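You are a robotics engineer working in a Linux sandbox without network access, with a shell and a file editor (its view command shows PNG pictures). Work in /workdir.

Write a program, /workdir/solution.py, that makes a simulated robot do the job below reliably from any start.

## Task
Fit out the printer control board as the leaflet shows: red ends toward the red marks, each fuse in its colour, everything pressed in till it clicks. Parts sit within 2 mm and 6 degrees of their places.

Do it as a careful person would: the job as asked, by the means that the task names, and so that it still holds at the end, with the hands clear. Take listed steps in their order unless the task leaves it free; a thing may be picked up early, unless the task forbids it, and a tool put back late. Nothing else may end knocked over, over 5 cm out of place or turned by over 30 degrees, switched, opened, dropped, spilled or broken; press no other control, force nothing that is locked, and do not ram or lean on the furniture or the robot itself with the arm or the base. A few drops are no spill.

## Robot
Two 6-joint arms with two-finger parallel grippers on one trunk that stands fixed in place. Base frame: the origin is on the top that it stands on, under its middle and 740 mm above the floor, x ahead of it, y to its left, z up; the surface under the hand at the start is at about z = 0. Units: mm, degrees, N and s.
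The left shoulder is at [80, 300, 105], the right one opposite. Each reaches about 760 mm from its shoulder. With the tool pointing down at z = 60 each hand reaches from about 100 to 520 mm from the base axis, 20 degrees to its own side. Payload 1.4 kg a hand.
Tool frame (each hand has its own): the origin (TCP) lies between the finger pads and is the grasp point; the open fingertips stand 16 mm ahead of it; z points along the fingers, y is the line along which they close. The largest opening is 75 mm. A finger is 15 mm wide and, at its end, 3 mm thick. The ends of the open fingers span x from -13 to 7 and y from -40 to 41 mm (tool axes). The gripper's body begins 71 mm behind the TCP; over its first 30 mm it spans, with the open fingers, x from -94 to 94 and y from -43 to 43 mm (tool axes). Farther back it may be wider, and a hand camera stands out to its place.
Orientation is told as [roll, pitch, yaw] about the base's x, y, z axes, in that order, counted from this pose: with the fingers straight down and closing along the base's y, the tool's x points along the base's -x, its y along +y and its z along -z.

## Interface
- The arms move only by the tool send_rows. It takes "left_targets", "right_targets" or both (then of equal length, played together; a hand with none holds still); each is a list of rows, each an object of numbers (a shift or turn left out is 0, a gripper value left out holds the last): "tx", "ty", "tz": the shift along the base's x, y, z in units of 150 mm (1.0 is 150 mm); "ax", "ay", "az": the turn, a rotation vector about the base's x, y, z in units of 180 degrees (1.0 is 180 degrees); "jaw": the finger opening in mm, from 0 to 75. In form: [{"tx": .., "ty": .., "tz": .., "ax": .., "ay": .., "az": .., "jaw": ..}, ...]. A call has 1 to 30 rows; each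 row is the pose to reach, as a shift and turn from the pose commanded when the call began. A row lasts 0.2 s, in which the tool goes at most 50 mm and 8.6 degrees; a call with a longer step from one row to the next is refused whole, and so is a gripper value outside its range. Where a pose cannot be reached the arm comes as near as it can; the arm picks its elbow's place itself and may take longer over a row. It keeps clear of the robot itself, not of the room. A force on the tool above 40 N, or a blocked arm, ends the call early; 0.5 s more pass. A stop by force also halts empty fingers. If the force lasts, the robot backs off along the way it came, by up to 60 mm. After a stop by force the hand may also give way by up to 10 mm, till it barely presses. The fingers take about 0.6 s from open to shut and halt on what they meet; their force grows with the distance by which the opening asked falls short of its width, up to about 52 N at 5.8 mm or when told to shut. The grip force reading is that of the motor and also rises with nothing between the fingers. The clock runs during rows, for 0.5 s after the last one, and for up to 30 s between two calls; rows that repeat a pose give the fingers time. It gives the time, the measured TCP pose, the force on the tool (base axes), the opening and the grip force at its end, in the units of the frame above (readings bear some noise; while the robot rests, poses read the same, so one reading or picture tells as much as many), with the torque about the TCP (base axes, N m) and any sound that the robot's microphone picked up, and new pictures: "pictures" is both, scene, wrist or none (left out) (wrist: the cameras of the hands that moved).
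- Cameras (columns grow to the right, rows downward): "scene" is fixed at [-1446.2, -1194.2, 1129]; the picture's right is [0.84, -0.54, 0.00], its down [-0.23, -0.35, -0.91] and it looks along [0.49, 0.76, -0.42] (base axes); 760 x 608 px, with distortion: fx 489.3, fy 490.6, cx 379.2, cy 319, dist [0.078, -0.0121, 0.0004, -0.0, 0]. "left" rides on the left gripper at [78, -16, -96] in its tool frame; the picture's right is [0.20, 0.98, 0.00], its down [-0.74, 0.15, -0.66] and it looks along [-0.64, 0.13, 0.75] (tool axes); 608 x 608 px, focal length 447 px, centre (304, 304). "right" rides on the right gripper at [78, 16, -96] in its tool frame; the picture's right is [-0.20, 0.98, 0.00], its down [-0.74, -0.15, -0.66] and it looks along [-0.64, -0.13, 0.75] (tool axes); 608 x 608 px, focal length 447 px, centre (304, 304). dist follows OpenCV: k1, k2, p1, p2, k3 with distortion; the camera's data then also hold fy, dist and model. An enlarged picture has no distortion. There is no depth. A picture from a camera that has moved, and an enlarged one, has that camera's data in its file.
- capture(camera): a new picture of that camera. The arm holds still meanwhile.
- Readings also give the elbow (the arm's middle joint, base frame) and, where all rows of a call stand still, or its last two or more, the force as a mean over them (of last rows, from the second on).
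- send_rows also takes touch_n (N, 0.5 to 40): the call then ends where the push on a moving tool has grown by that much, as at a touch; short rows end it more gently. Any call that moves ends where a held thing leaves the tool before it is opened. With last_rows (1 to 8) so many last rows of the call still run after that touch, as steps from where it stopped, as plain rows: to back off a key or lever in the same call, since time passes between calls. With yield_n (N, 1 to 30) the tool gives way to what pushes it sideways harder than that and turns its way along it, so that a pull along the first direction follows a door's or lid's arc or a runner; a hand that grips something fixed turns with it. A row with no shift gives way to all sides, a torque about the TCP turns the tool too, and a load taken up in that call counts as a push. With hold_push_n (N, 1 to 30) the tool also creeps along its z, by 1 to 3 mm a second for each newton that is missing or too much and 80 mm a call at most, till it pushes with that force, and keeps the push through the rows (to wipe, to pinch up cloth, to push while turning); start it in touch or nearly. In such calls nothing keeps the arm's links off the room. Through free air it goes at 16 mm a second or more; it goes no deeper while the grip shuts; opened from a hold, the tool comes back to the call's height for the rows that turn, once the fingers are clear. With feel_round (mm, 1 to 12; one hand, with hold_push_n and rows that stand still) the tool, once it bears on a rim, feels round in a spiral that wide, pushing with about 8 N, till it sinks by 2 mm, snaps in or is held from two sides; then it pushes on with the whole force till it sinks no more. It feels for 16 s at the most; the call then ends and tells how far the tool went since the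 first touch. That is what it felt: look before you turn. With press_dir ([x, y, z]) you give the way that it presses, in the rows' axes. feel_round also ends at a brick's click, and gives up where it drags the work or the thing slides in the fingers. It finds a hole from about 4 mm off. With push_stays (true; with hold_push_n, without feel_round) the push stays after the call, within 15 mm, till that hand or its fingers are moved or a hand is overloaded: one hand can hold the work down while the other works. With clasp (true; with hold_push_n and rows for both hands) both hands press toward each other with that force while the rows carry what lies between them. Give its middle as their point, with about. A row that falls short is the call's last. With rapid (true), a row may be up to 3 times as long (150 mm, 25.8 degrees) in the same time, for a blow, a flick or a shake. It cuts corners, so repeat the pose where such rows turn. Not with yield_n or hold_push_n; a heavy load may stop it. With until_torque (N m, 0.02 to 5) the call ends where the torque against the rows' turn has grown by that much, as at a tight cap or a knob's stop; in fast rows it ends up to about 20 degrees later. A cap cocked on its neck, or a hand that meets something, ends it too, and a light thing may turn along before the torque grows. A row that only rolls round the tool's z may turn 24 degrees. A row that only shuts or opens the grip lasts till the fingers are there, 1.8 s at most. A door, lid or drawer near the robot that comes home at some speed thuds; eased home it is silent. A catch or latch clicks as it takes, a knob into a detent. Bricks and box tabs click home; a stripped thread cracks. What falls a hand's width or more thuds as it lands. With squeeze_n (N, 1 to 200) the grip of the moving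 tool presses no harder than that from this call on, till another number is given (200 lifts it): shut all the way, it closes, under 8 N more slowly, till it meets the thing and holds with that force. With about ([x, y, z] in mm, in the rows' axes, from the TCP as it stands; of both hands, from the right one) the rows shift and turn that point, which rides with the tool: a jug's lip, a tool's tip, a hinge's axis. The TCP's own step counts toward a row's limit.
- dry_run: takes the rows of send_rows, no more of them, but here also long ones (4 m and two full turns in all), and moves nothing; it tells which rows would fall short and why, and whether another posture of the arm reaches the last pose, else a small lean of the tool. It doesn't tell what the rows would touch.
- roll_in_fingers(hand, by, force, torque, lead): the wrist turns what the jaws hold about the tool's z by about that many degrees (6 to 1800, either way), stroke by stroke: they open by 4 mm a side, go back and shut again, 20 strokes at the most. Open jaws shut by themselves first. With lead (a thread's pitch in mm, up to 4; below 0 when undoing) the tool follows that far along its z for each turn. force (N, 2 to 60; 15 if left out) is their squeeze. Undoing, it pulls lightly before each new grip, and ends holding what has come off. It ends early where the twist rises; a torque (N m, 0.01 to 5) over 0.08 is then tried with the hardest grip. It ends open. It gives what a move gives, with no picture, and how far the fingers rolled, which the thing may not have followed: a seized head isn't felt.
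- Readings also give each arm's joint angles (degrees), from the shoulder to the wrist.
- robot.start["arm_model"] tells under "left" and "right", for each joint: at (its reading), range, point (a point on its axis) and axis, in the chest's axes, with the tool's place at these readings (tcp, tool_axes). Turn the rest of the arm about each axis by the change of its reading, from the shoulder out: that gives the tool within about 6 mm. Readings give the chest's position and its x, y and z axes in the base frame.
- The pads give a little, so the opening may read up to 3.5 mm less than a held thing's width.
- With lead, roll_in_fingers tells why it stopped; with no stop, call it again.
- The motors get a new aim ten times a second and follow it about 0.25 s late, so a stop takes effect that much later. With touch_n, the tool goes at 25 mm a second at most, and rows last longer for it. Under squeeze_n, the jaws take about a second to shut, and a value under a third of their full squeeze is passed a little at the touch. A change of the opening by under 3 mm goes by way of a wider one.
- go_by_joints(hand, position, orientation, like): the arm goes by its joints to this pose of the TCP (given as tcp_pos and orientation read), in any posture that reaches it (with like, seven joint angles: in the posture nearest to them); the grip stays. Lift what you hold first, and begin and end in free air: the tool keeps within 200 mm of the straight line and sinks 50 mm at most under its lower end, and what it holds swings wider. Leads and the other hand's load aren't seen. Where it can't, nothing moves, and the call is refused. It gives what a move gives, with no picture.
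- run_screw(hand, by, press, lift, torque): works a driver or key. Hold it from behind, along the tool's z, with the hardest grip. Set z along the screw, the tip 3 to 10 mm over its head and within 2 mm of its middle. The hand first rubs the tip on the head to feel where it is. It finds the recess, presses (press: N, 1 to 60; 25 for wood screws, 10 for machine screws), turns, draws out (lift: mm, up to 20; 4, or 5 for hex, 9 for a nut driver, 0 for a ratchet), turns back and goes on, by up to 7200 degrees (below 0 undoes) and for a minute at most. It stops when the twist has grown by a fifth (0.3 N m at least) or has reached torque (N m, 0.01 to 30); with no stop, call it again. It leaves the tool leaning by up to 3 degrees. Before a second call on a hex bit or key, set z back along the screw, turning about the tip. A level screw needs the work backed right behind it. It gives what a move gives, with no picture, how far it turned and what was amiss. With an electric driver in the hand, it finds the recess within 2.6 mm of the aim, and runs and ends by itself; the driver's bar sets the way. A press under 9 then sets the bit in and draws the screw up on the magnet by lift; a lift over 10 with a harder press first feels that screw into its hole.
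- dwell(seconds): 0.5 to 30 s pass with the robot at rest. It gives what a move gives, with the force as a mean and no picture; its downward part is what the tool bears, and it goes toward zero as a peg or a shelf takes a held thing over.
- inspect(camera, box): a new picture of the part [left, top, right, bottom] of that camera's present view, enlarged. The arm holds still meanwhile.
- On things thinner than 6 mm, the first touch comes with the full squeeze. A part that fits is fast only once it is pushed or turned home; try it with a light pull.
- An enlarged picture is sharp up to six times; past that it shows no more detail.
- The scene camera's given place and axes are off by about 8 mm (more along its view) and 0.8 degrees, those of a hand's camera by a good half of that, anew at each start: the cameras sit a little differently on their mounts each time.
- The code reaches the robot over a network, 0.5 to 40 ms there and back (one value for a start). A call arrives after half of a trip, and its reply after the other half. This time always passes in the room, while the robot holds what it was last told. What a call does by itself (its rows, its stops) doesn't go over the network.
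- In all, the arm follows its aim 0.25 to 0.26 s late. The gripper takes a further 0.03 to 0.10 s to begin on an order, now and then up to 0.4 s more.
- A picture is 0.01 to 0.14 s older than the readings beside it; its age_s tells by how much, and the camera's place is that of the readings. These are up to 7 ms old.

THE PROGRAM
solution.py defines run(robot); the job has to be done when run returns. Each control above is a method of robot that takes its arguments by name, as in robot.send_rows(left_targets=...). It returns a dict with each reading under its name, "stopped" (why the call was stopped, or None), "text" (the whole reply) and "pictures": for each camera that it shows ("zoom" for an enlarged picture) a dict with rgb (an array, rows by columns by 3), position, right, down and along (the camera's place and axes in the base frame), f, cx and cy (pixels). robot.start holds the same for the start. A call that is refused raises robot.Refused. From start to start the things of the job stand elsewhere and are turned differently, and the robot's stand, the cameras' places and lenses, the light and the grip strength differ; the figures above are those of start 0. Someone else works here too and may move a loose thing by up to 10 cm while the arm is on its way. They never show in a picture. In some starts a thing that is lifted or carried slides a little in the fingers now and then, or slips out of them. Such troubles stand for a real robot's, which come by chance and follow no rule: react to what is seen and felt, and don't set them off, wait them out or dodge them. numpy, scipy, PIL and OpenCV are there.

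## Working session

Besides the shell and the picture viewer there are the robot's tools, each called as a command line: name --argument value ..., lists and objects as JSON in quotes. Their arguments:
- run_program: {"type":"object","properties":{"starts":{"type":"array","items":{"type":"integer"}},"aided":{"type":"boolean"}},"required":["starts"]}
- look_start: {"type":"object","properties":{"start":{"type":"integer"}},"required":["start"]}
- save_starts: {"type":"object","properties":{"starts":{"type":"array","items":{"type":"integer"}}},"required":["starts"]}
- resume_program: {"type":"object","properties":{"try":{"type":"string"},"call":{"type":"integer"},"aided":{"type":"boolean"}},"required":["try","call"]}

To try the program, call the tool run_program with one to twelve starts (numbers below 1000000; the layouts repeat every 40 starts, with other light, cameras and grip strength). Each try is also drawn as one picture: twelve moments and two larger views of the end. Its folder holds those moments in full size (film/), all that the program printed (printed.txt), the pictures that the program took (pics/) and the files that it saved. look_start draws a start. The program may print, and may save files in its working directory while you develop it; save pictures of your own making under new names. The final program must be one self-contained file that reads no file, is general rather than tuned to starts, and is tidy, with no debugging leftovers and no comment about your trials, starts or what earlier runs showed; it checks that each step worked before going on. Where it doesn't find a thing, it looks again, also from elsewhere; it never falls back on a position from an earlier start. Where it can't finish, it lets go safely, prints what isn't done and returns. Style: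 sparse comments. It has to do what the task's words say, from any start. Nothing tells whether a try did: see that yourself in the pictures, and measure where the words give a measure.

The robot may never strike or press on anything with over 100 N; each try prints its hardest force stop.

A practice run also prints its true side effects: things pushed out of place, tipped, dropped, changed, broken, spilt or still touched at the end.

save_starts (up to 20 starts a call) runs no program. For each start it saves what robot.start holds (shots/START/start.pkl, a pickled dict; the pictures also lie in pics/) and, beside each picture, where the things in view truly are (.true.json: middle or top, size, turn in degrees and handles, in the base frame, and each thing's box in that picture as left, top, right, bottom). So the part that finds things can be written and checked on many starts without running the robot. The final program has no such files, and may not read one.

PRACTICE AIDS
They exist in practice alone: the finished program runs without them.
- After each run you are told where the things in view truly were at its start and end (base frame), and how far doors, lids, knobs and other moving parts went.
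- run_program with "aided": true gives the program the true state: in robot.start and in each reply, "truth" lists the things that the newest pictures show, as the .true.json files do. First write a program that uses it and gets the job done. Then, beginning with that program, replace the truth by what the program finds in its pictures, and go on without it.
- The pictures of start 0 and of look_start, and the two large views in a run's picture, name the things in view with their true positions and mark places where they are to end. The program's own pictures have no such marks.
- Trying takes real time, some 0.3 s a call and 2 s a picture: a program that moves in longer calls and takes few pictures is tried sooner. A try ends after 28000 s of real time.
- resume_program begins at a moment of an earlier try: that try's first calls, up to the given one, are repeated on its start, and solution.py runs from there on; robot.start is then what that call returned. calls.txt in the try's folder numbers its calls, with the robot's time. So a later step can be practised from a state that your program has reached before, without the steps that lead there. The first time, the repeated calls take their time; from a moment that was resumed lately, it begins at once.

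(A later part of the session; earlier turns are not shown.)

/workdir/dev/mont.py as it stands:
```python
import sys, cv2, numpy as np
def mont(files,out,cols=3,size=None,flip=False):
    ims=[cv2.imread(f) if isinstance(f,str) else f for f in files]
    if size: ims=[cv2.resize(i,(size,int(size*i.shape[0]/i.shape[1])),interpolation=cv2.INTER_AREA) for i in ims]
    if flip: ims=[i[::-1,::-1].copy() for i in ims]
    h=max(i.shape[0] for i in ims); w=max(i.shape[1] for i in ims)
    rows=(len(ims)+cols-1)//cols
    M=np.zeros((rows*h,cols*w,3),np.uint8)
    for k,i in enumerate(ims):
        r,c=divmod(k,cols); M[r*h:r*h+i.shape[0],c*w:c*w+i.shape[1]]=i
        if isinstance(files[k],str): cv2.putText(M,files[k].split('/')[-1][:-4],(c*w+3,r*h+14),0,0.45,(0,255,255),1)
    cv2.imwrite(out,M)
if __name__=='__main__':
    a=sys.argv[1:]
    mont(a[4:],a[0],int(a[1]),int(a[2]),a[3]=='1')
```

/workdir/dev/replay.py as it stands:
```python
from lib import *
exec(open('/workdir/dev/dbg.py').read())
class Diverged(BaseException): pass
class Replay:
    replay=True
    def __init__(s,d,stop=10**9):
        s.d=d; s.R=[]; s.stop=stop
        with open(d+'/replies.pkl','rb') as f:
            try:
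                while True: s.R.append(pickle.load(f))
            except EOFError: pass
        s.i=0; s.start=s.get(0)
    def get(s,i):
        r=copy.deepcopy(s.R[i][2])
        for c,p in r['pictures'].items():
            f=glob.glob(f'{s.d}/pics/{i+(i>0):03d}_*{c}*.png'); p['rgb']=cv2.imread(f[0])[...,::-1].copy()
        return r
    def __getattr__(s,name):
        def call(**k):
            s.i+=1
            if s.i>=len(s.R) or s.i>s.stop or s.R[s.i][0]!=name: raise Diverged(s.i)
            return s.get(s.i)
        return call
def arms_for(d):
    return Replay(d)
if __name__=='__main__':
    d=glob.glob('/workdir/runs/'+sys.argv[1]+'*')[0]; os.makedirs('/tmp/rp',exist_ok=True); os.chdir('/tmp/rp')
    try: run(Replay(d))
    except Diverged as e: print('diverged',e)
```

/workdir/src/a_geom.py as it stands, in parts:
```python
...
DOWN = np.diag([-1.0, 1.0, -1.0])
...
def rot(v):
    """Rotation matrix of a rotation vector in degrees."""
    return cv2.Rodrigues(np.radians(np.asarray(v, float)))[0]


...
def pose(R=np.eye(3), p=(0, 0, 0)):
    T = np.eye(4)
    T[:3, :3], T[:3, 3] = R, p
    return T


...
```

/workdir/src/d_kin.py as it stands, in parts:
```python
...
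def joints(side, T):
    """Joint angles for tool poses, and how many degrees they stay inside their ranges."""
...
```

```bash
cd /workdir; wc -l runs/028_start0/log.txt; head -120 runs/028_start0/log.txt | cut -c1-230
```

```text
415 runs/028_start0/log.txt
46 t63 c11 rough board [346.4 61.7] -3.09 leaflet [513. 111.]
48 t79 c13 view left [ 74.5 -11. 115. 62.5 130.1 -110.5] [350. 67.9 -2.5] -3.12 0.89
51 t90 c14 view left [ 2.8 4.3 100.5 72.7 48.1 108.7] [347.5 62.1 -0.1] -2.88 0.93
55 t100 c16 view left [ 35.2 12.7 86.3 72.8 78.6 -68.9] [348.5 65.5 -1.4] -3.36 0.87
57 t105 c17 view left [27.5 15.2 85.2 73.1 77.6 58.2] [313.2 67.4 -1. ] -3.47 0.62
59 t108 c18 view left [ 32. -37.8 133.2 43.4 81.3 110.3] [347.4 63.9 -3.7] -3.42 0.93
62 t118 c19 view right [ 60.3 -8.4 129.1 18.4 100.2 -108.5] [348.6 74.5 9.9] -2.04 0.86
64 t125 c20 view right [ 55.7 33.5 55.9 82.5 101.5 99.9] [316.8 74.9 3.2] -1.31 0.64
66 t128 c21 view right [ 51.4 -9. 128. 19.2 94.3 109.8] [349.4 73.5 9.1] -1.65 0.95
69 t136 c23 view right [ 61.6 31.5 61.4 80.3 102.3 -104.1] [348.4 75.8 5. ] -1.03 0.89
71 t143 c24 view right [ 26.6 2.8 101.1 54.2 53.2 33.9] [318.7 72.2 1. ] -1.93 0.61
73 t146 c26 calibrated [349. 61.6] -2.30 [ 0.2 0.7 0.5 32.6 0.6 0.3 31.7 1.1 0.7 33. ] [ 0.6 -0.2 -0. -0.5 0.3 1.7 -0.2 -0.1 -0. ] [-1.4 -0.2 0.8 0.9 -0.7 -0.4 -0.1 0.1 0.1]
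75 t151 c27 find board [349. 61.6 39.6] [350.3 61.5 0.3]
78 t163 c28 view left [ 73.1 -10.9 115.3 62.1 129.6 -98.2] [348.7 61.7 0.1] -2.36 0.89
81 t173 c30 view left [ 2.4 5.2 99.6 73.3 47.8 107.3] [348.3 61.2 -0.4] -2.30 0.93
85 t183 c32 view left [ 34.2 13.7 85.4 73.5 78.2 -71.1] [348.6 61. 0.2] -2.26 0.90
87 t189 c33 view left [26.7 16. 84.4 73.8 77.3 56.3] [349.3 62. 0. ] -2.20 0.94
89 t192 c35 view left [ 31.2 -36.8 132.9 43.4 80.8 108.3] [349.3 60.9 0.2] -2.45 0.93
92 t202 c36 view right [ 60.9 -7.8 127.9 17.4 100.4 -108.7] [349.8 61.2 -0.1] -2.70 0.84
94 t209 c37 view right [ 56.7 34.2 54.4 81.8 102.2 99.9] [317.3 62.5 0.5] -2.36 0.65
99 t221 c40 view right [ 62.5 32.3 59.7 79.7 103. -104.2] [348.6 62.1 0.3] -2.00 0.91
101 t227 c41 view right [27.6 3.6 99.7 53.5 53.8 33.9] [316.5 65.1 -1.1] -2.85 0.61
103 t233 c42 view right [ 77.4 23.8 87.8 54.6 131.2 -48.1] [349.9 60.9 1.2] -2.45 0.84
103 t233 c44 calibrated [349.6 62.3] -2.39 [ 0.3 0.9 0.4 0.9 0.7 0.6 29.8 1. 30.3 0.5] [ 0.4 -0.2 -0.1 -0.5 0.4 1.5 -0.2 -0.1 0. ] [-1.4 0.2 0.4 0.9 -0.7 -0. -0.3 0.3 -0.2]
105 t237 c45 find board [349.6 62.3 39.6] [351. 63.2 -0.2]
108 t249 c46 view left [ 73. -11.3 115.6 61.9 129.5 -98.3] [350.5 63.4 0.7] -2.21 0.89
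111 t259 c48 view left [ 2.2 5.4 99.4 73.5 47.7 107. ] [348.9 62.1 -0.6] -2.36 0.93
115 t269 c50 view left [ 34.1 13.6 85.5 73.5 78.1 -71.2] [349.2 62.1 0.2] -2.41 0.90
117 t276 c51 view left [ 30.6 -36.9 133. 43.5 80.4 108. ] [350.3 61.8 0.1] -2.47 0.94
119 t279 c52 view left [26.6 16. 84.4 73.8 77.2 56.2] [350. 63. -0.] -2.40 0.95
122 t288 c53 view right [ 60.8 -7.7 127.7 17.3 100.2 -109.2] [349.9 62.1 -0.4] -2.59 0.87
129 t306 c55 view right [ 62.4 32.6 59. 80. 102.9 -104.7] [348.5 63. 0.1] -1.99 0.91
131 t312 c56 view right [ 27.9 3.2 100.2 53.1 53.9 33.9] [320.1 65.6 -0.6] -3.07 0.60
133 t317 c57 view right [ 77.3 23.7 87.8 54.6 131.1 -48.7] [349.9 62.6 -0.1] -2.44 0.84
133 t317 c58 calibrated [350.3 62.7] -2.46 [ 0.5 0.9 0.7 0.8 1. 0.4 1.1 29.8 0.5] [ 0.3 -0. -0.2 -0.5 0.3 1.4 -0.2 -0.1 0.1] [-1.5 0.4 0.2 1. -0.6 -0.1 -0.3 0.2 -0.1]
135 t320 c59 find board [350.3 62.7 39.6] [350.8 64.2 -0.6]
135 t320 c62 leaflet [516. 102.] -4.00 trays ([370. 336.] [ 339.9 -265.1])
135 t320 c62 candidates (([177. -18.] {2}) ([410. 175.] {1, 2}) ([171. 222.] {1, 2}) ([296. 250.] {1, 2}) ([404. 352.] {1, 2}) ([465. 242.] {1, 2}) ([ 355. -137.] {1}) ([388. -73.] {1}) ([272. -84.] {3}) ([141. 868.] {3}) ([428. 2
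135 t320 c62 identified [ 402.8 -310.4 30. ] None
138 t333 c63 recognise [115.1 846.4 12. ] None
140 t336 c63 identified [140.6 867.8 12. ] None
142 t341 c66 recognise [405.7 359.5 12. ] (stepper driver 0.89)
142 t341 c66 identified [405.1 356.5 16.3] (stepper driver [ 0. -0. 1.] 122.84 0.89)
144 t344 c68 recognise [297.7 253.1 12. ] (stepper driver 0.97)
144 t344 c68 identified [295.8 251. 16.8] (stepper driver [ 0. -0. 1.] 160.13 0.97)
146 t348 c71 recognise [466. 245.3 12. ] (stepper driver 0.83)
146 t348 c71 identified [465. 242.7 15.9] (stepper driver [ 0. -0. 1.] 97.21 0.83)
148 t353 c74 recognise [169.9 225.6 12. ] (stepper driver 0.89)
148 t353 c74 identified [168.8 224.3 11.6] (stepper driver [ 0. -0. 1.] -128.91 0.89)
150 t358 c76 recognise [412.4 175.8 12. ] (stepper driver 0.89)
150 t358 c76 identified [411. 175.1 10.4] (stepper driver [0. 0. 1.] -32.19 0.89)
150 t358 c76 identified [317.9 31.8 12. ] None
150 t358 c76 identified [274. 27.6 12. ] None
150 t358 c77 identified [353.6 24.2 12. ] None
150 t358 c77 identified [428.2 20.8 12. ] None
152 t363 c78 recognise [172.2 -18. 12. ] (blue fuse 0.82)
152 t363 c78 identified [172.9 -18.9 2.7] (blue fuse [-1. -0. 0.] -41.65 0.82)
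154 t367 c79 recognise [389.3 -72. 12. ] (red fuse 0.89)
154 t367 c80 identified [396.7 -68.5 3.3] (red fuse [-1. 0. 0.1] -121.75 0.89)
156 t369 c81 recognise [278. -82.8 12. ] None
158 t376 c82 recognise [269.8 -86.7 12. ] (terminal block 0.95)
158 t376 c82 identified [271.5 -85.1 13. ] (terminal block [0. 0. 1.] 156.88 0.95)
160 t378 c85 recognise [ 354.1 -135.1 12. ] (wireless module 0.77)
160 t378 c85 identified [ 343.9 -132.3 15.7] (wireless module [-0. -0. 1.] -97.79 0.77)
162 t383 c87 recognise [ 274. -253.3 12. ] (terminal block 0.85)
162 t383 c87 identified [ 274. -245.2 20.9] (terminal block [-0. 0. 1.] 147.95 0.85)
165 t393 c87 identified [ 134.7 -706.8 12. ] None
165 t393 c87 PICK stepper driver [411. 175.1 10.4] left 1 10.30 0.00 [ 0. 0. -1.]
168 t401 c87 follow stepper driver [-0.8 -0.6 0.7 -0.4 0.2 -0. ] 0.94 0.54
170 t405 c88 follow stepper driver [ 0.1 -0. -0.3 -0.1 0. 0.1] 0.88 0.52
173 t407 c88 follow stepper driver [-0. -0.1 -0.3 -0. -0.1 -0. ] 0.86 0.50
173 t407 c88 down [ 1.1 -0.3 1.4] None
179 t412 c88 grasp stepper driver 9.60 10.30 [ 0. 0.5 -0.5 -0. 0.1 -0.2]
182 t414 c88 hold stepper driver 9.60 [ 1.4 0. 0.3 0.2 -0.4 -0.1] 0.95
182 t414 c88 STEP seat left 0.00 [-66. 22. 42.1]
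184 t415 c88 hold stepper driver 9.60 [ 0. -0. -0. 0.1 0.4 0. ] 0.92
185 t415 c88 board [-0.5 -2.4 0.5 -0.1 0.1 -0.1] 0.91
188 t418 c89 hold stepper driver 9.60 [-0. 0. -0. -0.2 0. -0.1] 0.84
188 t418 c89 board [-1. -1.5 -0.5 0.1 0.1 -0.2] 0.87
193 t421 c89 aim [-0.5 0.7 -0.7 -0.1 -0.1 0.1]
194 t423 c89 ! (heard: snap) stopped in row 5 (left hand): the force on the tool changed by as much as was asked; the commanded pose now lies on the row's line, as far along as the tool got
194 t423 c89 pushed 10 0 click -0.11 [0.4 0.6] [-3.5 2.7 -2.4]
199 t428 c89 confirm [-0.1 0.6 0.6 -0.8 0.2 -0.1] 0.87
199 t428 c89 PICK stepper driver [405.1 356.5 16.3] left 1 10.30 0.00 [-0. 0. -1.]
201 t432 c89 follow stepper driver [-1. 1.6 0.7 -0.1 0.1 -0.1] 0.97 0.59
203 t435 c89 follow stepper driver [-0.1 -0.2 0.2 0.1 0. -0. ] 0.93 0.55
209 t439 c89 follow stepper driver [ 0.2 -0.5 -0.3 0.1 0. -0. ] 0.88 0.53
209 t439 c89 down [ 0.2 -0.5 -1.3] None
213 t442 c89 grasp stepper driver 9.50 10.30 [-0.4 0.1 0. -0.1 -0.1 -0. ]
216 t444 c90 hold stepper driver 9.50 [ 0.3 0. -0.4 -0. -0.3 0.1] 0.93
216 t444 c90 STEP seat left 0.00 [-33. 22. 42.1]
218 t448 c90 hold stepper driver 9.50 [ 0. -0. -0. 0.2 0.3 -0. ] 0.92
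219 t448 c90 board [-0.3 -0.1 0.8 -0. 0.1 0.2] 0.92
222 t451 c90 hold stepper driver 9.50 [-0. 0. 0. -0.2 -0.1 -0.1] 0.89
222 t451 c90 board [-0.2 -0.3 -0.8 0.1 0. -0. ] 0.87
227 t455 c90 aim [-0.2 0.4 0.3 -0.1 -0. -0.2]
228 t456 c90 ! (heard: snap) stopped in row 5 (left hand): the force on the tool changed by as much as was asked; the commanded pose now lies on the row's line, as far along as the tool got
228 t456 c90 pushed 10 0 click -0.36 [-0.5 -0.7] [-0.8 0.9 0.7]
233 t460 c91 confirm [-0.5 0.5 0.6 -0.8 0.1 -0.3] 0.86
233 t460 c91 PICK stepper driver [295.8 251. 16.8] left 1 10.30 0.00 [-0. 0. -1.]
235 t466 c91 follow stepper driver [0.8 0.3 0.5 0.1 0.2 0.1] 0.97 0.57
237 t469 c91 follow stepper driver [-0.6 0.6 -0.4 0.1 -0.1 -0.1] 0.94 0.52
244 t474 c91 follow stepper driver [-0.3 -1.1 -0. 0.1 -0. 0.1] 0.91 0.45
244 t474 c91 down [ 0.9 0.5 -0. ] None
246 t475 c91 grasp stepper driver 9.30 10.30 [ 0.7 0.3 -0.2 -0.1 0.1 -0. ]
249 t477 c91 hold stepper driver 9.30 [ 0.5 0.1 -0.4 -0.1 -0.3 0. ] 0.93
249 t477 c91 STEP seat left 0.00 [ 0. 22. 42.1]
251 t482 c91 hold stepper driver 9.30 [-0. -0. 0.1 0.2 0.2 0. ] 0.93
252 t482 c92 board [-0.6 0.4 0.3 0.1 0.2 -0. ] 0.93
255 t485 c92 hold stepper driver 9.30 [-0. -0. 0. -0. -0. -0.1] 0.86
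255 t485 c92 board [-0.1 -0.6 -0.1 -0. -0. -0.1] 0.87
260 t489 c92 aim [ 0.7 -0.2 0.9 0. 0.1 -0.1]
261 t490 c92 ! (heard: snap) stopped in row 5 (left hand): the force on the tool changed by as much as was asked; the commanded pose now lies on the row's line, as far along as the tool got
261 t490 c92 pushed 10 0 click -0.14 [-0.2 0.2] [-5.2 2.8 -1.4]
266 t495 c92 confirm [-0.5 0.6 0.6 -0.8 0.1 -0.2] 0.87
266 t495 c92 PICK stepper driver [465. 242.7 15.9] left 5 10.30 0.06 [ 0.2 0. -1. ]
268 t498 c93 follow stepper driver [-0.2 -0.4 1.4 -0.1 0.3 0.2] 0.98 0.64
270 t501 c93 follow stepper driver [ 1. -0.5 -0.5 0. 0. 0.1] 0.97 0.63
277 t506 c93 follow stepper driver [-0.2 -0.1 -0.2 0.1 -0. 0. ] 0.97 0.63
277 t506 c93 down [0.2 0.3 0.6] None
```

```bash
cd /workdir; tail -n +121 runs/028_start0/log.txt | grep -v " hold \| board \[\|identified.*None" | sed 's/stopped in row.*//' | cut -c1-170 | head -150
```

```text
278 t508 c93 grasp stepper driver 14.10 10.30 [ 0.4 0.3 1.3 -0. 0. 0.2]
279 t508 c93 SETBACK the fingers missed the stepper driver (None None)
283 t512 c94 PICK stepper driver [168.8 224.3 11.6] left 8 10.30 0.26 [-0.3 0.3 -0.9]
285 t516 c94 follow stepper driver [ 0.6 0.8 1. 0.2 -0.2 -0. ] 0.91 0.71
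287 t519 c95 follow stepper driver [ 0.4 0.9 -0.4 -0.1 -0.1 0. ] 0.85 0.63
291 t522 c95 follow stepper driver [ 0.2 0.1 0. -0. -0.2 0. ] 0.84 0.57
291 t522 c95 down [-0.1 0.3 0. ] None
292 t523 c95 grasp stepper driver 9.40 10.30 [ 1.6 -0.9 -0.1 0.2 0.7 -0.2]
295 t525 c95 STEP seat left 0.26 [33. 22. 42.1]
306 t537 c97 aim [ 0.1 -1.6 -0.3 0. -0.1 -0. ]
307 t538 c97 ! (heard: snap) 
307 t538 c97 pushed 10 0 click 0.93 [ 0.2 -0.4] [-3.6 2. -2.1]
312 t543 c97 confirm [ 0.7 1. 0.8 0.1 -0.3 -0.1] 0.80
312 t543 c97 PICK stepper driver [465.9 243.5 16.6] left 13 10.30 0.58 [ 0.6 0.1 -0.8]
314 t546 c97 follow stepper driver [ 1.2 -1.3 1.4 -0.1 -0.2 -0.1] 0.97 0.61
316 t550 c97 follow stepper driver [-0.9 -0.4 -1. 0.2 -0.2 0.1] 0.96 0.60
319 t552 c98 follow stepper driver [-0.6 -0.1 0.1 0.2 -0. 0.1] 0.96 0.57
319 t552 c98 down [ 0.4 -0.7 0.1] None
320 t553 c98 grasp stepper driver 14.00 10.30 [ 0.1 -0.5 0.7 -0. -0.1 -0.3]
321 t554 c98 SETBACK the fingers missed the stepper driver (None None)
325 t558 c99 PICK stepper driver [467.7 243.5 17. ] left 41 14.00 1.56 [-0. 0.2 -1. ]
327 t562 c100 follow stepper driver [-0.3 4.1 -0.2 0.4 0. -1.1] 0.91 0.75
329 t565 c100 follow stepper driver [ 1.7 -0.9 -0.3 0. -0. 0.1] 0.88 0.74
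336 t570 c100 follow stepper driver [-1.5 0.4 -0.5 0. 0.1 -0. ] 0.88 0.73
336 t570 c100 down [-0.7 0.6 1.5] None
338 t572 c100 grasp stepper driver 12.90 14.00 [-0.1 0.1 -0.2 -0.3 -0.1 -0.3]
341 t574 c100 STEP seat left 1.57 [66. 22. 42.1]
352 t584 c101 aim [ 0.3 -0.6 0.5 -0. -0.2 0.2]
353 t585 c101 ! (heard: snap) 
353 t585 c101 pushed 10 0 click -0.43 [-0.4 -1.2] [-5.8 3.8 -3.8]
358 t589 c101 confirm [-0.9 -1.2 -0.8 0.5 -0.4 -0.6] 0.54
358 t589 c109 PICK blue fuse [172.9 -18.9 2.7] right 182 19.10 0.19 [-0.2 0.1 -1. ]
361 t606 c109 follow blue fuse [-0.5 3.4 -5. 0.4 -1.4 1.5] 0.85 0.81
363 t609 c109 follow blue fuse [ 0.3 -0.7 -0.3 -0.3 -0.7 -0.2] 0.91 0.76
370 t615 c109 follow blue fuse [ 0.1 -0.1 0.2 -0.1 0. -0.1] 0.92 0.73
370 t615 c109 down [-0.3 0. 0.7] 
371 t616 c109 grasp blue fuse 17.70 19.10 [-0.6 0.8 0.6 -0.1 0.1 0.1]
374 t618 c111 STEP pass right 6.99 0
378 t631 c112 follow blue fuse [-0.6 2.6 1.6 -0. -0.5 0.1] 0.72 0.82
380 t632 c112 follow blue fuse [ 0.1 0.4 0.8 -0.1 -0.1 0.1] 0.60 0.57
388 t639 c112 grasp blue fuse 4.00 5.00 [ 0.2 0.4 -0.4 0.2 -0.1 -0.3]
392 t646 c112 STEP seat left 0.00 [-46. -27. 41.6]
403 t655 c113 aim [-0.7 1. -0.4 -0.1 -0.2 -0.1]
404 t656 c113 pushed 10 0  1.92 [0.4 0.5] [-0.8 0.8 -3.7]
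405 t658 c113 ! (heard: snap) 
405 t658 c113 harder click -3.29 [-0.8 -3. 22.2]
410 t661 c113 confirm [ 0.5 -0.4 -0.1 0.6 -0.3 -0.6] 0.75
410 t661 c121 PICK red fuse [396.7 -68.5 3.3] right 182 19.10 0.19 [ 0.1 0.1 -1. ]
413 t677 c121 follow red fuse [ 2.7 0.6 2.1 -0. -1.5 0.3] 0.92 0.84
415 t680 c121 follow red fuse [ 0.5 0. 0.5 -0.1 0.1 -0.4] 0.91 0.80
421 t685 c121 follow red fuse [-0.2 -0.1 0.2 -0. 0.1 -0.3] 0.89 0.80
421 t685 c121 down [ 0.6 -0.3 0.4] 
422 t686 c121 grasp red fuse 17.50 19.10 [-0.3 -0.4 0.5 0.2 0.1 0.1]
425 t688 c123 STEP pass right 6.96 0
429 t700 c124 follow red fuse [ 0.4 3.1 2.2 0.2 -0.2 -0. ] 0.60 0.81
431 t701 c124 follow red fuse [ 0.3 -0. 0.1 0.2 -0.1 0.1] 0.63 0.60
438 t707 c124 grasp red fuse 4.60 5.00 [-0.8 0.7 -0.1 -0.5 -0.1 0.2]
442 t714 c124 STEP seat left 0.00 [-78. -27. 41.6]
453 t724 c125 aim [-0.5 0.5 -0.7 -0.1 -0.1 0.1]
454 t725 c125 ! (heard: snap) 
454 t725 c125 pushed 10 0 click 1.44 [-0.3 -0.1] [-3.3 5.9 -5.4]
459 t730 c125 confirm [-0.4 -0.2 -0. 0.1 -0.1 -0.7] 0.40
469 t749 c132 confirm [ 0.1 -1.5 0.8 -0.3 -1.1 -0.7] 0.70
469 t749 c132 PICK terminal block [ 274. -245.2 20.9] right 2 13.10 0.06 [ 0.2 -0.1 -1. ]
471 t755 c132 follow terminal block [ 3. 2.7 -4.2 0.2 -0. -0.2] 0.89 0.12
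471 t755 c132 SETBACK the terminal block is no longer where it was (None None)
478 t772 c134 candidates (([ 274. -245.] {3}) ([ 387. -344.] {4}))
480 t773 c135 recognise [ 268.3 -249.9 16. ] (terminal block 0.97)
480 t773 c135 identified [ 272.8 -245. 21.2] (terminal block [-0. 0. 1.] 147.81 0.97)
480 t773 c135 PICK terminal block [271.5 -85.1 13. ] left 0 13.10 0.01 [-0. -0. -1.]
482 t780 c135 follow terminal block [-2.6 -2.7 0.5 -0.2 0.1 0.3] 0.88 0.38
484 t782 c135 follow terminal block [ 0.6 -0.3 -0.1 -0.2 -0. -0.1] 0.97 0.27
490 t787 c135 follow terminal block [ 0.6 1.8 -0.1 -0.2 0.1 -0.1] 0.96 0.09
490 t787 c135 SETBACK the terminal block is no longer where it was (None None)
499 t802 c137 candidates (([275. -83.] {3}) ([ 440. -270.] {4}))
501 t804 c139 recognise [270.7 -80.6 10. ] None
503 t810 c140 recognise [273.5 -87. 10. ] (terminal block 0.84)
503 t810 c140 identified [270.8 -85.6 15.9] (terminal block [-0.8 -0. -0.6] 157.95 0.84)
503 t810 c140 PICK terminal block [ 272.8 -245. 21.2] right 2 13.10 0.06 [ 0.2 -0.1 -1. ]
505 t813 c140 follow terminal block [ 2.5 1.2 -4.2 -0.5 -0.3 -0.1] 0.86 0.10
505 t813 c140 SETBACK the terminal block is no longer where it was (None None)
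512 t829 c142 candidates (([ 273. -245.] {3}) ([ 386. -345.] {4}))
514 t831 c143 recognise [ 266.8 -250.8 16. ] (terminal block 0.97)
514 t831 c143 identified [ 271.2 -245.8 21.2] (terminal block [-0. 0. 1.] 147.73 0.97)
514 t831 c143 PICK terminal block [ 271.2 -245.8 21.2] right 2 13.10 0.06 [ 0.2 -0.1 -1. ]
517 t840 c143 follow terminal block [ 1.2 0.3 -4.4 -0.4 -0.2 -0.1] 0.88 0.11
517 t840 c143 SETBACK the terminal block is no longer where it was (None None)
524 t856 c145 candidates (([ 271. -246.] {3}) ([ 386. -345.] {4}))
526 t858 c146 recognise [ 268.5 -250.2 16. ] (terminal block 0.97)
526 t858 c146 identified [ 273.1 -244.9 21.7] (terminal block [-0. 0. 1.] 147.94 0.97)
526 t858 c146 PICK terminal block [ 273.1 -244.9 21.7] right 2 13.10 0.07 [ 0.2 -0.1 -1. ]
529 t867 c146 follow terminal block [ 2.3 2.4 -5. -0.5 -0.3 -0.3] 0.92 0.11
529 t867 c146 SETBACK the terminal block is no longer where it was (None None)
536 t884 c148 candidates (([ 273. -245.] {3}) ([ 386. -344.] {4}))
538 t886 c150 recognise [ 268.4 -250.1 16. ] (terminal block 0.97)
538 t886 c150 identified [ 272.7 -245.3 21. ] (terminal block [-0. 0. 1.] 147.91 0.97)
538 t886 c150 PICK terminal block [ 272.7 -245.3 21. ] right 2 13.10 0.07 [ 0.2 -0.1 -1. ]
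541 t895 c150 follow terminal block [ 2.3 1.7 -4.6 -0.4 -0.2 -0.3] 0.88 0.13
541 t895 c150 SETBACK the terminal block is no longer where it was (None None)
548 t912 c152 candidates (([ 273. -245.] {3}) ([ 364. -136.] {1}) ([ 388. -343.] {4}))
550 t914 c153 recognise [ 355.2 -136.2 12. ] (wireless module 0.83)
550 t914 c153 identified [ 344.8 -133. 16.6] (wireless module [-0. 0. 1.] -97.48 0.83)
552 t916 c155 recognise [ 267. -250.9 16. ] (terminal block 0.97)
552 t916 c155 identified [ 271.8 -245.5 21.9] (terminal block [-0. 0. 1.] 147.78 0.97)
552 t916 c155 PICK terminal block [ 271.8 -245.5 21.9] right 2 13.10 0.07 [ 0.2 -0.1 -1. ]
555 t926 c155 follow terminal block [ 1.5 1.2 -5.1 -0.5 -0.3 -0.2] 0.90 0.12
555 t926 c155 SETBACK the terminal block is no longer where it was (None None)
562 t943 c157 candidates (([ 272. -246.] {3}) ([ 364. -136.] {1}) ([ 386. -345.] {4}))
564 t944 c158 recognise [ 355.3 -135.7 12. ] (wireless module 0.83)
564 t944 c158 identified [ 344.9 -132.7 16.3] (wireless module [-0. 0. 1.] -97.42 0.83)
566 t947 c159 recognise [ 267.4 -250.4 16. ] (terminal block 0.98)
566 t947 c159 identified [ 271.7 -245.6 21.1] (terminal block [-0. 0. 1.] 147.76 0.98)
566 t947 c159 PICK terminal block [ 271.7 -245.6 21.1] right 2 13.10 0.06 [ 0.2 -0.1 -1. ]
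569 t956 c159 follow terminal block [ 1.1 1.2 -4.2 -0.4 -0.2 -0.2] 0.89 0.11
569 t956 c160 SETBACK the terminal block is no longer where it was (None None)
576 t972 c162 candidates (([ 272. -246.] {3}) ([ 364. -136.] {1}) ([ 386. -345.] {4}))
578 t974 c163 recognise [ 354.5 -136.2 12. ] (wireless module 0.83)
578 t974 c163 identified [ 344.2 -133.2 16.2] (wireless module [-0. 0. 1.] -97.48 0.83)
580 t976 c164 recognise [ 267.4 -250.2 16. ] (terminal block 0.97)
580 t976 c164 identified [ 271.7 -245.4 21.1] (terminal block [-0. 0. 1.] 147.86 0.97)
580 t976 c164 PICK terminal block [ 271.7 -245.4 21.1] right 2 13.10 0.06 [ 0.2 -0.1 -1. ]
583 t985 c164 follow terminal block [ 1.4 1.3 -4.3 -0.3 -0.2 -0.2] 0.90 0.11
583 t985 c164 SETBACK the terminal block is no longer where it was (None None)
590 t1002 c166 candidates (([ 272. -245.] {3}) ([ 364. -136.] {1}) ([ 386. -346.] {4}))
592 t1003 c167 recognise [ 354.6 -136. 12. ] (wireless module 0.83)
592 t1003 c167 identified [ 344.3 -133.2 16.2] (wireless module [-0. 0. 1.] -97.58 0.83)
594 t1006 c167 recognise [ 267.4 -250.4 16. ] (terminal block 0.97)
594 t1006 c167 identified [ 271.7 -245.6 21.2] (terminal block [-0. 0. 1.] 147.82 0.97)
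594 t1006 c167 PICK terminal block [ 271.7 -245.6 21.2] right 2 13.10 0.06 [ 0.2 -0.1 -1. ]
597 t1014 c167 follow terminal block [ 1.4 0.7 -4.2 -0.4 -0.2 -0.1] 0.91 0.12
597 t1014 c167 SETBACK the terminal block is no longer where it was (None None)
604 t1030 c169 candidates (([ 272. -246.] {3}) ([ 386. -345.] {4}))
606 t1032 c170 recognise [ 268. -250.2 16. ] (terminal block 0.97)
606 t1032 c170 identified [ 272.2 -245.4 21. ] (terminal block [-0. 0. 1.] 147.93 0.97)
606 t1032 c170 PICK terminal block [ 272.2 -245.4 21. ] right 2 13.10 0.06 [ 0.2 -0.1 -1. ]
609 t1040 c170 follow terminal block [ 1.9 1.5 -4.4 -0.4 -0.3 -0.3] 0.89 0.10
609 t1040 c170 SETBACK the terminal block is no longer where it was (None None)
616 t1057 c171 candidates (([ 272. -245.] {3}) ([ 385. -346.] {4}))
618 t1058 c172 recognise [ 268.6 -249.9 16. ] (terminal block 0.97)
618 t1058 c172 identified [ 272.8 -245.1 20.9] (terminal block [-0. 0. 1.] 147.96 0.97)
618 t1058 c172 PICK terminal block [ 272.8 -245.1 20.9] right 2 13.10 0.06 [ 0.2 -0.1 -1. ]
621 t1067 c172 follow terminal block [ 2. 1.9 -4.1 -0.4 -0.3 -0.4] 0.92 0.12
621 t1067 c172 SETBACK the terminal block is no longer where it was (None None)
628 t1083 c174 candidates (([ 273. -245.] {3}) ([ 386. -344.] {4}))
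630 t1085 c175 recognise [ 268.5 -250. 16. ] (terminal block 0.97)
630 t1085 c175 identified [ 272.9 -245. 21.3] (terminal block [-0. 0. 1.] 147.94 0.97)
630 t1085 c175 PICK terminal block [ 272.9 -245. 21.3] right 2 13.10 0.06 [ 0.2 -0.1 -1. ]
633 t1094 c175 follow terminal block [ 2.1 2. -4.5 -0.4 -0.4 -0.4] 0.89 0.11
633 t1094 c175 SETBACK the terminal block is no longer where it was (None None)
640 t1111 c177 candidates (([ 273. -245.] {3}) ([ 364. -135.] {1}) ([ 387. -344.] {4}))
```

```bash
cd /workdir/runs/028_start0; tail -n 42 log.txt | sed 's/stopped in row.*//' | cut -c1-150; python ../../dev/mont.py /tmp/m.png 3 400 0 o0471_follow.jpg o0482_follow.jpg o0490_follow.jpg o0459_confirm.jpg o0380_follow.jpg $(ls o04[45]*_hold.jpg | tail -1)
```

```text
722 t1235 c197 confirm [-0.6 -0.1 -0.6 -0.2 0. 0.1] 0.53
767 t1299 c201 leaflet [516. 102.] -3.00 trays ([372. 336.] [ 339.9 -265.1])
767 t1299 c201 candidates (([273. -84.] {3}) ([432. 98.] {3}) ([ 270. -245.] {3}) ([ 402. -311.] {4}) ([ 136. -708.] {1}))
767 t1299 c201 identified [ 402.1 -311.3 30. ] None
767 t1299 c201 identified [432.4 97.8 12. ] None
769 t1305 c202 recognise [273. -82.7 12. ] (terminal block 0.94)
769 t1305 c202 identified [272.6 -83.6 10.3] (terminal block [-0. -0. 1.] 157.19 0.94)
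771 t1308 c203 recognise [ 273.3 -244.9 12. ] (terminal block 0.63)
773 t1312 c204 recognise [ 266.4 -244.5 21.7] None
775 t1315 c205 recognise [ 267.6 -245.1 21.7] (terminal block 0.97)
775 t1315 c205 identified [ 266.5 -247. 16.6] (terminal block [0. 0. 1.] 147.66 0.97)
775 t1315 c205 identified [ 136. -708.2 12. ] None
820 t1377 c209 leaflet [516. 102.] -4.00 trays ([372. 336.] [ 339.7 -264.7])
820 t1377 c209 candidates (([272. -84.] {3}) ([441. 98.] {3}) ([ 270. -245.] {3}) ([ 405. -306.] {4}) ([ 135. -708.] {1}))
820 t1377 c209 identified [ 405.4 -306.4 30. ] None
820 t1377 c209 identified [440.7 98.1 12. ] None
822 t1383 c210 recognise [273.3 -83. 12. ] (terminal block 0.94)
822 t1383 c210 identified [272.9 -83.8 10.2] (terminal block [ 0. -0. 1.] 157.18 0.94)
824 t1385 c211 recognise [ 273.3 -245. 12. ] (terminal block 0.60)
826 t1390 c212 recognise [ 266.6 -244.3 21.1] None
828 t1393 c213 recognise [ 267.6 -245.3 21.1] (terminal block 0.98)
828 t1393 c213 identified [ 266.5 -246.9 16.6] (terminal block [0. 0. 1.] 147.69 0.98)
828 t1393 c213 identified [ 134.8 -707.8 12. ] None
873 t1455 c217 leaflet [519. 105.] -6.00 trays ([372. 336.] [ 339.6 -264.8])
873 t1455 c217 candidates (([272. -84.] {3}) ([ 270. -246.] {3}) ([ 407. -305.] {4}) ([ 135. -707.] {1}))
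873 t1455 c217 identified [ 407. -305.4 30. ] None
875 t1461 c219 recognise [273.4 -82.5 12. ] None
877 t1464 c219 recognise [269.1 -86.5 12. ] (terminal block 0.95)
877 t1464 c219 identified [269.5 -85.9 10.2] (terminal block [0. 0. 1.] 157.51 0.95)
879 t1466 c219 recognise [ 264.1 -249.7 12. ] (terminal block 0.98)
879 t1466 c219 identified [ 266. -245.7 16.4] (terminal block [0. 0. 1.] 147.92 0.98)
879 t1466 c219 identified [ 135.5 -706.7 12. ] None
924 t1528 c224 leaflet [516. 111.] -4.00 trays ([372. 337.] [ 339.7 -265.4])
924 t1528 c224 candidates (([272. -84.] {3}) ([ 270. -245.] {3}) ([ 403. -310.] {4}) ([301. 43.] {2}) ([ 134. -708.] {1}))
924 t1528 c224 identified [ 402.8 -310.4 30. ] None
924 t1528 c224 identified [301.1 42.6 12. ] None
926 t1534 c225 recognise [273.4 -82.7 12. ] None
928 t1538 c226 recognise [269. -86.5 12. ] (terminal block 0.96)
928 t1538 c226 identified [269.4 -85.8 10.4] (terminal block [0. 0. 1.] 157.40 0.96)
930 t1540 c226 recognise [ 264.4 -250. 12. ] (terminal block 0.94)
930 t1540 c226 identified [ 266.4 -245.6 16.8] (terminal block [0. 0. 1.] 148.08 0.94)
930 t1540 c226 identified [ 133.8 -708.1 12. ] None
```

View /tmp/m.png

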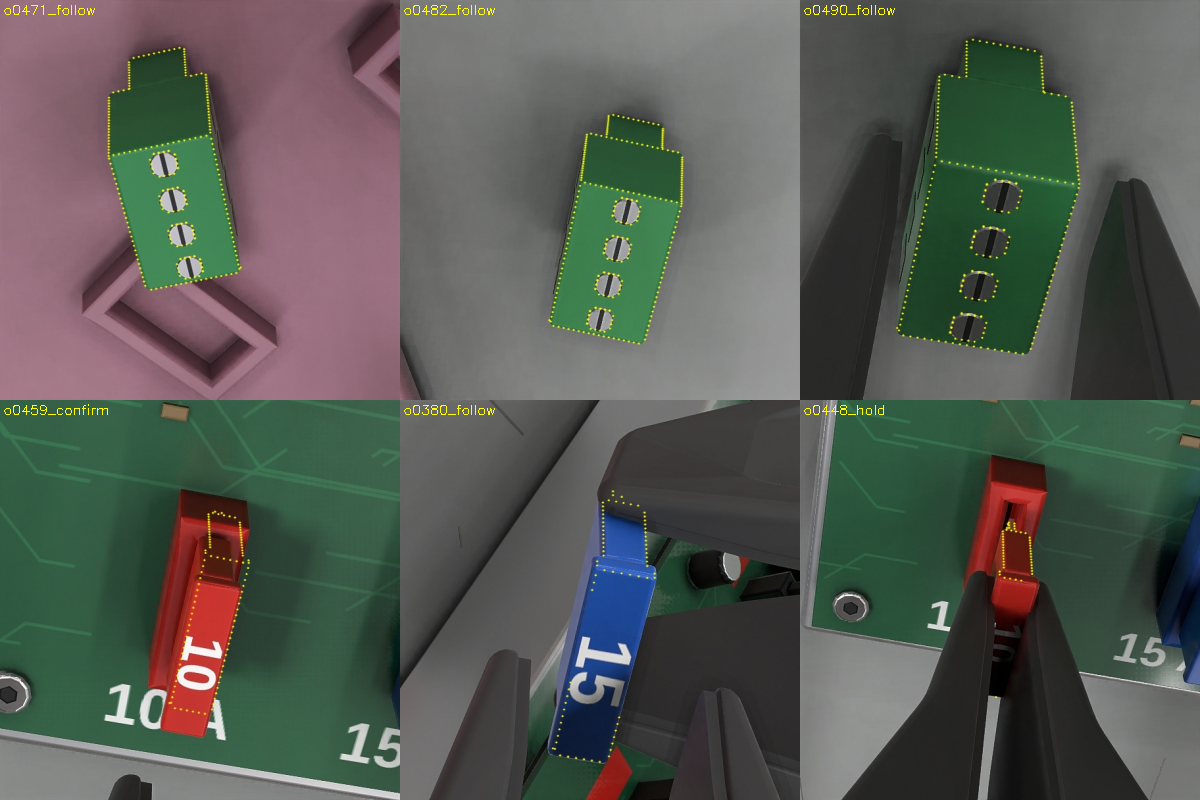

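```bash
cd /workdir/dev; cat > an_small.py <<'E'
from replay import *
np.set_printoptions(precision=2,suppress=True,linewidth=200)
R=Replay(glob.glob('/workdir/runs/'+sys.argv[1]+'*')[0]).R
def rd(r,h): return pose(Rotation.from_euler("xyz",r[h+"_orientation"],degrees=True).as_matrix()@DOWN,r[h+"_tcp_pos"])
for h,side in (('left',1),('right',-1)):
    C=None; last=rd(R[0][2],h); C=last.copy(); rows=[]
    for i,(name,k,r) in enumerate(R[1:],1):
        if name!='send_rows' or h+'_targets' not in k: continue
        t=k[h+'_targets'][-1]; d=np.array([t['tx'],t['ty'],t['tz']])*150; a=np.array([t['ax'],t['ay'],t['az']])*180
        now=rd(r,h); Cn=pose(rot(a)@C[:3,:3],C[:3,3]+d)
        if r.get('stopped'): Cn=now.copy()
        else:
            dq=joints(side,Cn)[0]-joints(side,C)[0]; da=joints(side,now)[0]-joints(side,last)[0]
            if int(sys.argv[2])<=i<=int(sys.argv[3]): print(h[0],i,len(k[h+'_targets']),'cmd',d,'got',now[:3,3]-last[:3,3],'| dq',dq,'got',da,'lag',joints(side,Cn)[0]-joints(side,now)[0])
        C,last=Cn,now
E
python an_small.py 028_start0 166 194; python an_small.py 028_start0 296 307
```

```text
l 167 22 cmd [ 191.24 -234.39 -125.52] got [ 188.9 -235.9 -125.4] | dq [ 61.13  45.85 -15.35  -4.58  -0.49 -97.24] got [ 61.02  45.53 -15.21  -4.23  -0.9  -97.01] lag [-0.12  0.03 -0.05 -0.14 -0.02 -0.31]
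l 169 3 cmd [  1.07   1.82 -62.3 ] got [  1.5   1.9 -61.2] | dq [ -0.53   2.06  11.39 -13.38  -0.43  -0.88] got [ -0.52   1.96  11.3  -13.32  -0.29  -0.92] lag [-0.14  0.13  0.05 -0.21 -0.15 -0.27]
l 171 1 cmd [-0.48  0.01 -2.9 ] got [-0.2 -0.2 -2.5] | dq [-0.05  0.11  0.5  -0.7  -0.2   0.71] got [-0.    0.18  0.32 -0.49 -0.1   0.3 ] lag [-0.19  0.06  0.23 -0.43 -0.25  0.15]
l 172 4 cmd [  0.03  -0.04 -15.75] got [  0.4   0.9 -15.8] | dq [-0.05  1.05  2.21 -3.15 -0.1  -0.57] got [-0.29  1.04  2.21 -3.21 -0.29 -0.2 ] lag [ 0.05  0.07  0.23 -0.36 -0.05 -0.23]
l 174 1 cmd [ 0.18 -0.21  1.81] got [-0.5 -0.3 -1. ] | dq [ 0.24 -0.37  0.2  -0.18  0.5   0.13] got [ 0.2  -0.21  0.6  -0.62  0.27  0.01] lag [ 0.1  -0.09 -0.17  0.08  0.18 -0.11]
l 175 1 cmd [-0.34 -1.5   2.18] got [ 0.7 -1.8  3. ] | dq [ 0.04 -0.13 -0.41  0.49 -0.42  0.08] got [ 0.2  -0.02 -0.69  0.61 -0.01  0.1 ] lag [-0.06 -0.2   0.12 -0.04 -0.23 -0.12]
l 176 1 cmd [ 0.2   0.63 -0.6 ] got [-0.4 -0.1 -0.5] | dq [-0.15 -0.12  0.29 -0.34 -0.11 -0.1 ] got [-0.11 -0.27  0.46 -0.44 -0.33 -0.11] lag [-0.1  -0.04 -0.04  0.06 -0.01 -0.11]
l 177 1 cmd [-0.12  2.11 -0.74] got [ 0.1  2.  -0.8] | dq [-0.04  0.3  -0.16  0.34  0.53  0.13] got [-0.13  0.24 -0.09  0.22  0.35 -0.03] lag [-0.01  0.02 -0.12  0.18  0.18  0.05]
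l 178 1 cmd [-0.7  -1.73  1.02] got [-0.3 -1.   0.4] | dq [ 0.1  -0.17 -0.08  0.11 -0.42  0.19] got [ 0.16 -0.01 -0.08  0.09 -0.    0.06] lag [-0.07 -0.14 -0.11  0.2  -0.24  0.18]
l 179 1 cmd [0. 0. 0.] got [ 0.4 -0.1  0.8] | dq [0. 0. 0. 0. 0. 0.] got [-0.02 -0.01 -0.17  0.09 -0.02  0.28] lag [-0.06 -0.13  0.07  0.11 -0.23 -0.1 ]
l 180 1 cmd [ 0.37 -0.18 14.95] got [-0.2 -0.7 13.1] | dq [ 0.   -0.95 -2.18  3.03 -0.    0.  ] got [ 0.08 -0.63 -2.22  3.06 -0.08  0.07] lag [-0.13 -0.45  0.1   0.08 -0.15 -0.18]
l 181 3 cmd [ 0.41 -0.05 64.93] got [ 0.7  0.5 65.6] | dq [ -0.02  -1.97 -12.2   14.17   0.    -0.02] got [ -0.12  -2.04 -12.24  14.29   0.    -0.02] lag [-0.04 -0.37  0.15 -0.04 -0.15 -0.18]
l 183 4 cmd [-123.49  -83.22    9.15] got [-123.6  -83.     9.2] | dq [22.14 -6.46  6.5  -0.44  0.14 51.71] got [21.99 -6.8   6.92 -0.73 -0.14 51.19] lag [ 0.12 -0.04 -0.27  0.26  0.14  0.34]
l 186 2 cmd [  0.38  -3.12 -33.02] got [ -0.4  -3.8 -30.7] | dq [ 0.4   1.52  5.67 -6.85  0.26  0.74] got [ 0.56  1.35  5.34 -6.48  0.21  0.76] lag [-0.04  0.14  0.05 -0.12  0.19  0.31]
l 189 1 cmd [-1.45 -0.51 -6.09] got [-1.8 -0.4 -6.3] | dq [ 0.27  0.43  0.9  -0.94  0.02  0.13] got [ 0.31  0.58  0.8  -0.81  0.13  0.61] lag [-0.09 -0.01  0.16 -0.24  0.09 -0.17]
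l 190 1 cmd [0.72 0.28 0.94] got [ 0.4  0.4 -0.5] | dq [-0.16 -0.3   0.11 -0.11 -0.15 -0.54] got [-0.1  -0.22  0.36 -0.35 -0.06 -0.4 ] lag [-0.15 -0.09 -0.09 -0.    0.   -0.31]
l 191 1 cmd [-0.09  0.54  0.44] got [-0.1  0.9  0. ] | dq [-0.06  0.15 -0.25  0.4  -0.04 -0.14] got [-0.1  -0.02  0.04  0.12 -0.    0.  ] lag [-0.12  0.08 -0.39  0.28 -0.04 -0.45]
l 192 1 cmd [ 0.45 -0.88  0.56] got [ 1.1 -1.3  1.4] | dq [ 0.04  0.12 -0.3   0.13 -0.04 -0.14] got [-0.01  0.1  -0.49  0.18 -0.07 -0.21] lag [-0.07  0.1  -0.2   0.23 -0.02 -0.38]
l 193 1 cmd [-0.61  0.22 -0.72] got [ 0.  -0.1  0. ] | dq [ 0.05 -0.01  0.19 -0.11  0.02  0.25] got [ 0.02  0.01 -0.01  0.    0.   -0.08] lag [-0.04  0.09 -0.    0.12  0.01 -0.05]
r 166 12 cmd [ 86.47 278.9  141.31] got [ 89.3 275.8 140.6] | dq [ 51.45 -49.17  15.89  20.33   9.07 -33.16] got [ 51.21 -48.7   15.63  19.74   8.6  -32.72] lag [ 0.33 -0.15 -0.08  0.45  0.41 -0.04]
l 296 20 cmd [ 198.88 -118.14    9.52] got [ 198.3 -117.6   11.7] | dq [-20.24  10.9  -15.73 -22.84 -24.08 108.02] got [-19.76  10.52 -15.83 -22.65 -23.11 108.3 ] lag [-0.17  0.35 -0.06  0.19 -0.6   0.3 ]
l 299 2 cmd [ -0.45  -8.14 -37.92] got [ -0.1  -7.8 -37.6] | dq [ 1.59  2.09  5.81 -8.26  0.81  1.93] got [ 1.27  2.16  5.92 -8.32  0.14  1.8 ] lag [ 0.15  0.28 -0.16  0.24  0.08  0.43]
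l 302 1 cmd [-1.38 -1.71 -3.07] got [-2.4 -2.1 -3.9] | dq [ 0.45 -0.12  0.78 -1.01  0.35  0.05] got [ 0.55  0.02  0.77 -0.8   0.31  0.24] lag [ 0.05  0.14 -0.16  0.03  0.11  0.24]
l 303 1 cmd [0.91 0.42 0.94] got [1.6 0.6 0.5] | dq [-0.11 -0.09 -0.07 -0.16  0.04 -0.6 ] got [-0.14 -0.   -0.11 -0.27  0.11 -0.63] lag [ 0.08  0.05 -0.11  0.14  0.04  0.27]
l 304 1 cmd [-1.27 -0.47  0.57] got [-0.6 -0.5  0.1] | dq [ 0.05 -0.09  0.06  0.31 -0.27  0.6 ] got [ 0.09 -0.22  0.31 -0.22 -0.07  0.5 ] lag [ 0.04  0.18 -0.37  0.67 -0.16  0.37]
l 305 1 cmd [-0.06  0.3  -0.59] got [-0.9 -0.1  0.5] | dq [-0.05  0.27 -0.26  0.33 -0.   -0.21] got [ 0.06  0.06 -0.24  0.5   0.02 -0.06] lag [-0.07  0.39 -0.38  0.5  -0.18  0.22]
l 306 1 cmd [ 1.8   0.1  -0.09] got [2.6 0.3 0.1] | dq [-0.11  0.07 -0.01 -0.4  -0.02 -0.  ] got [-0.16  0.37 -0.51  0.06  0.02 -0.03] lag [-0.02  0.09  0.12  0.04 -0.22  0.25]
```

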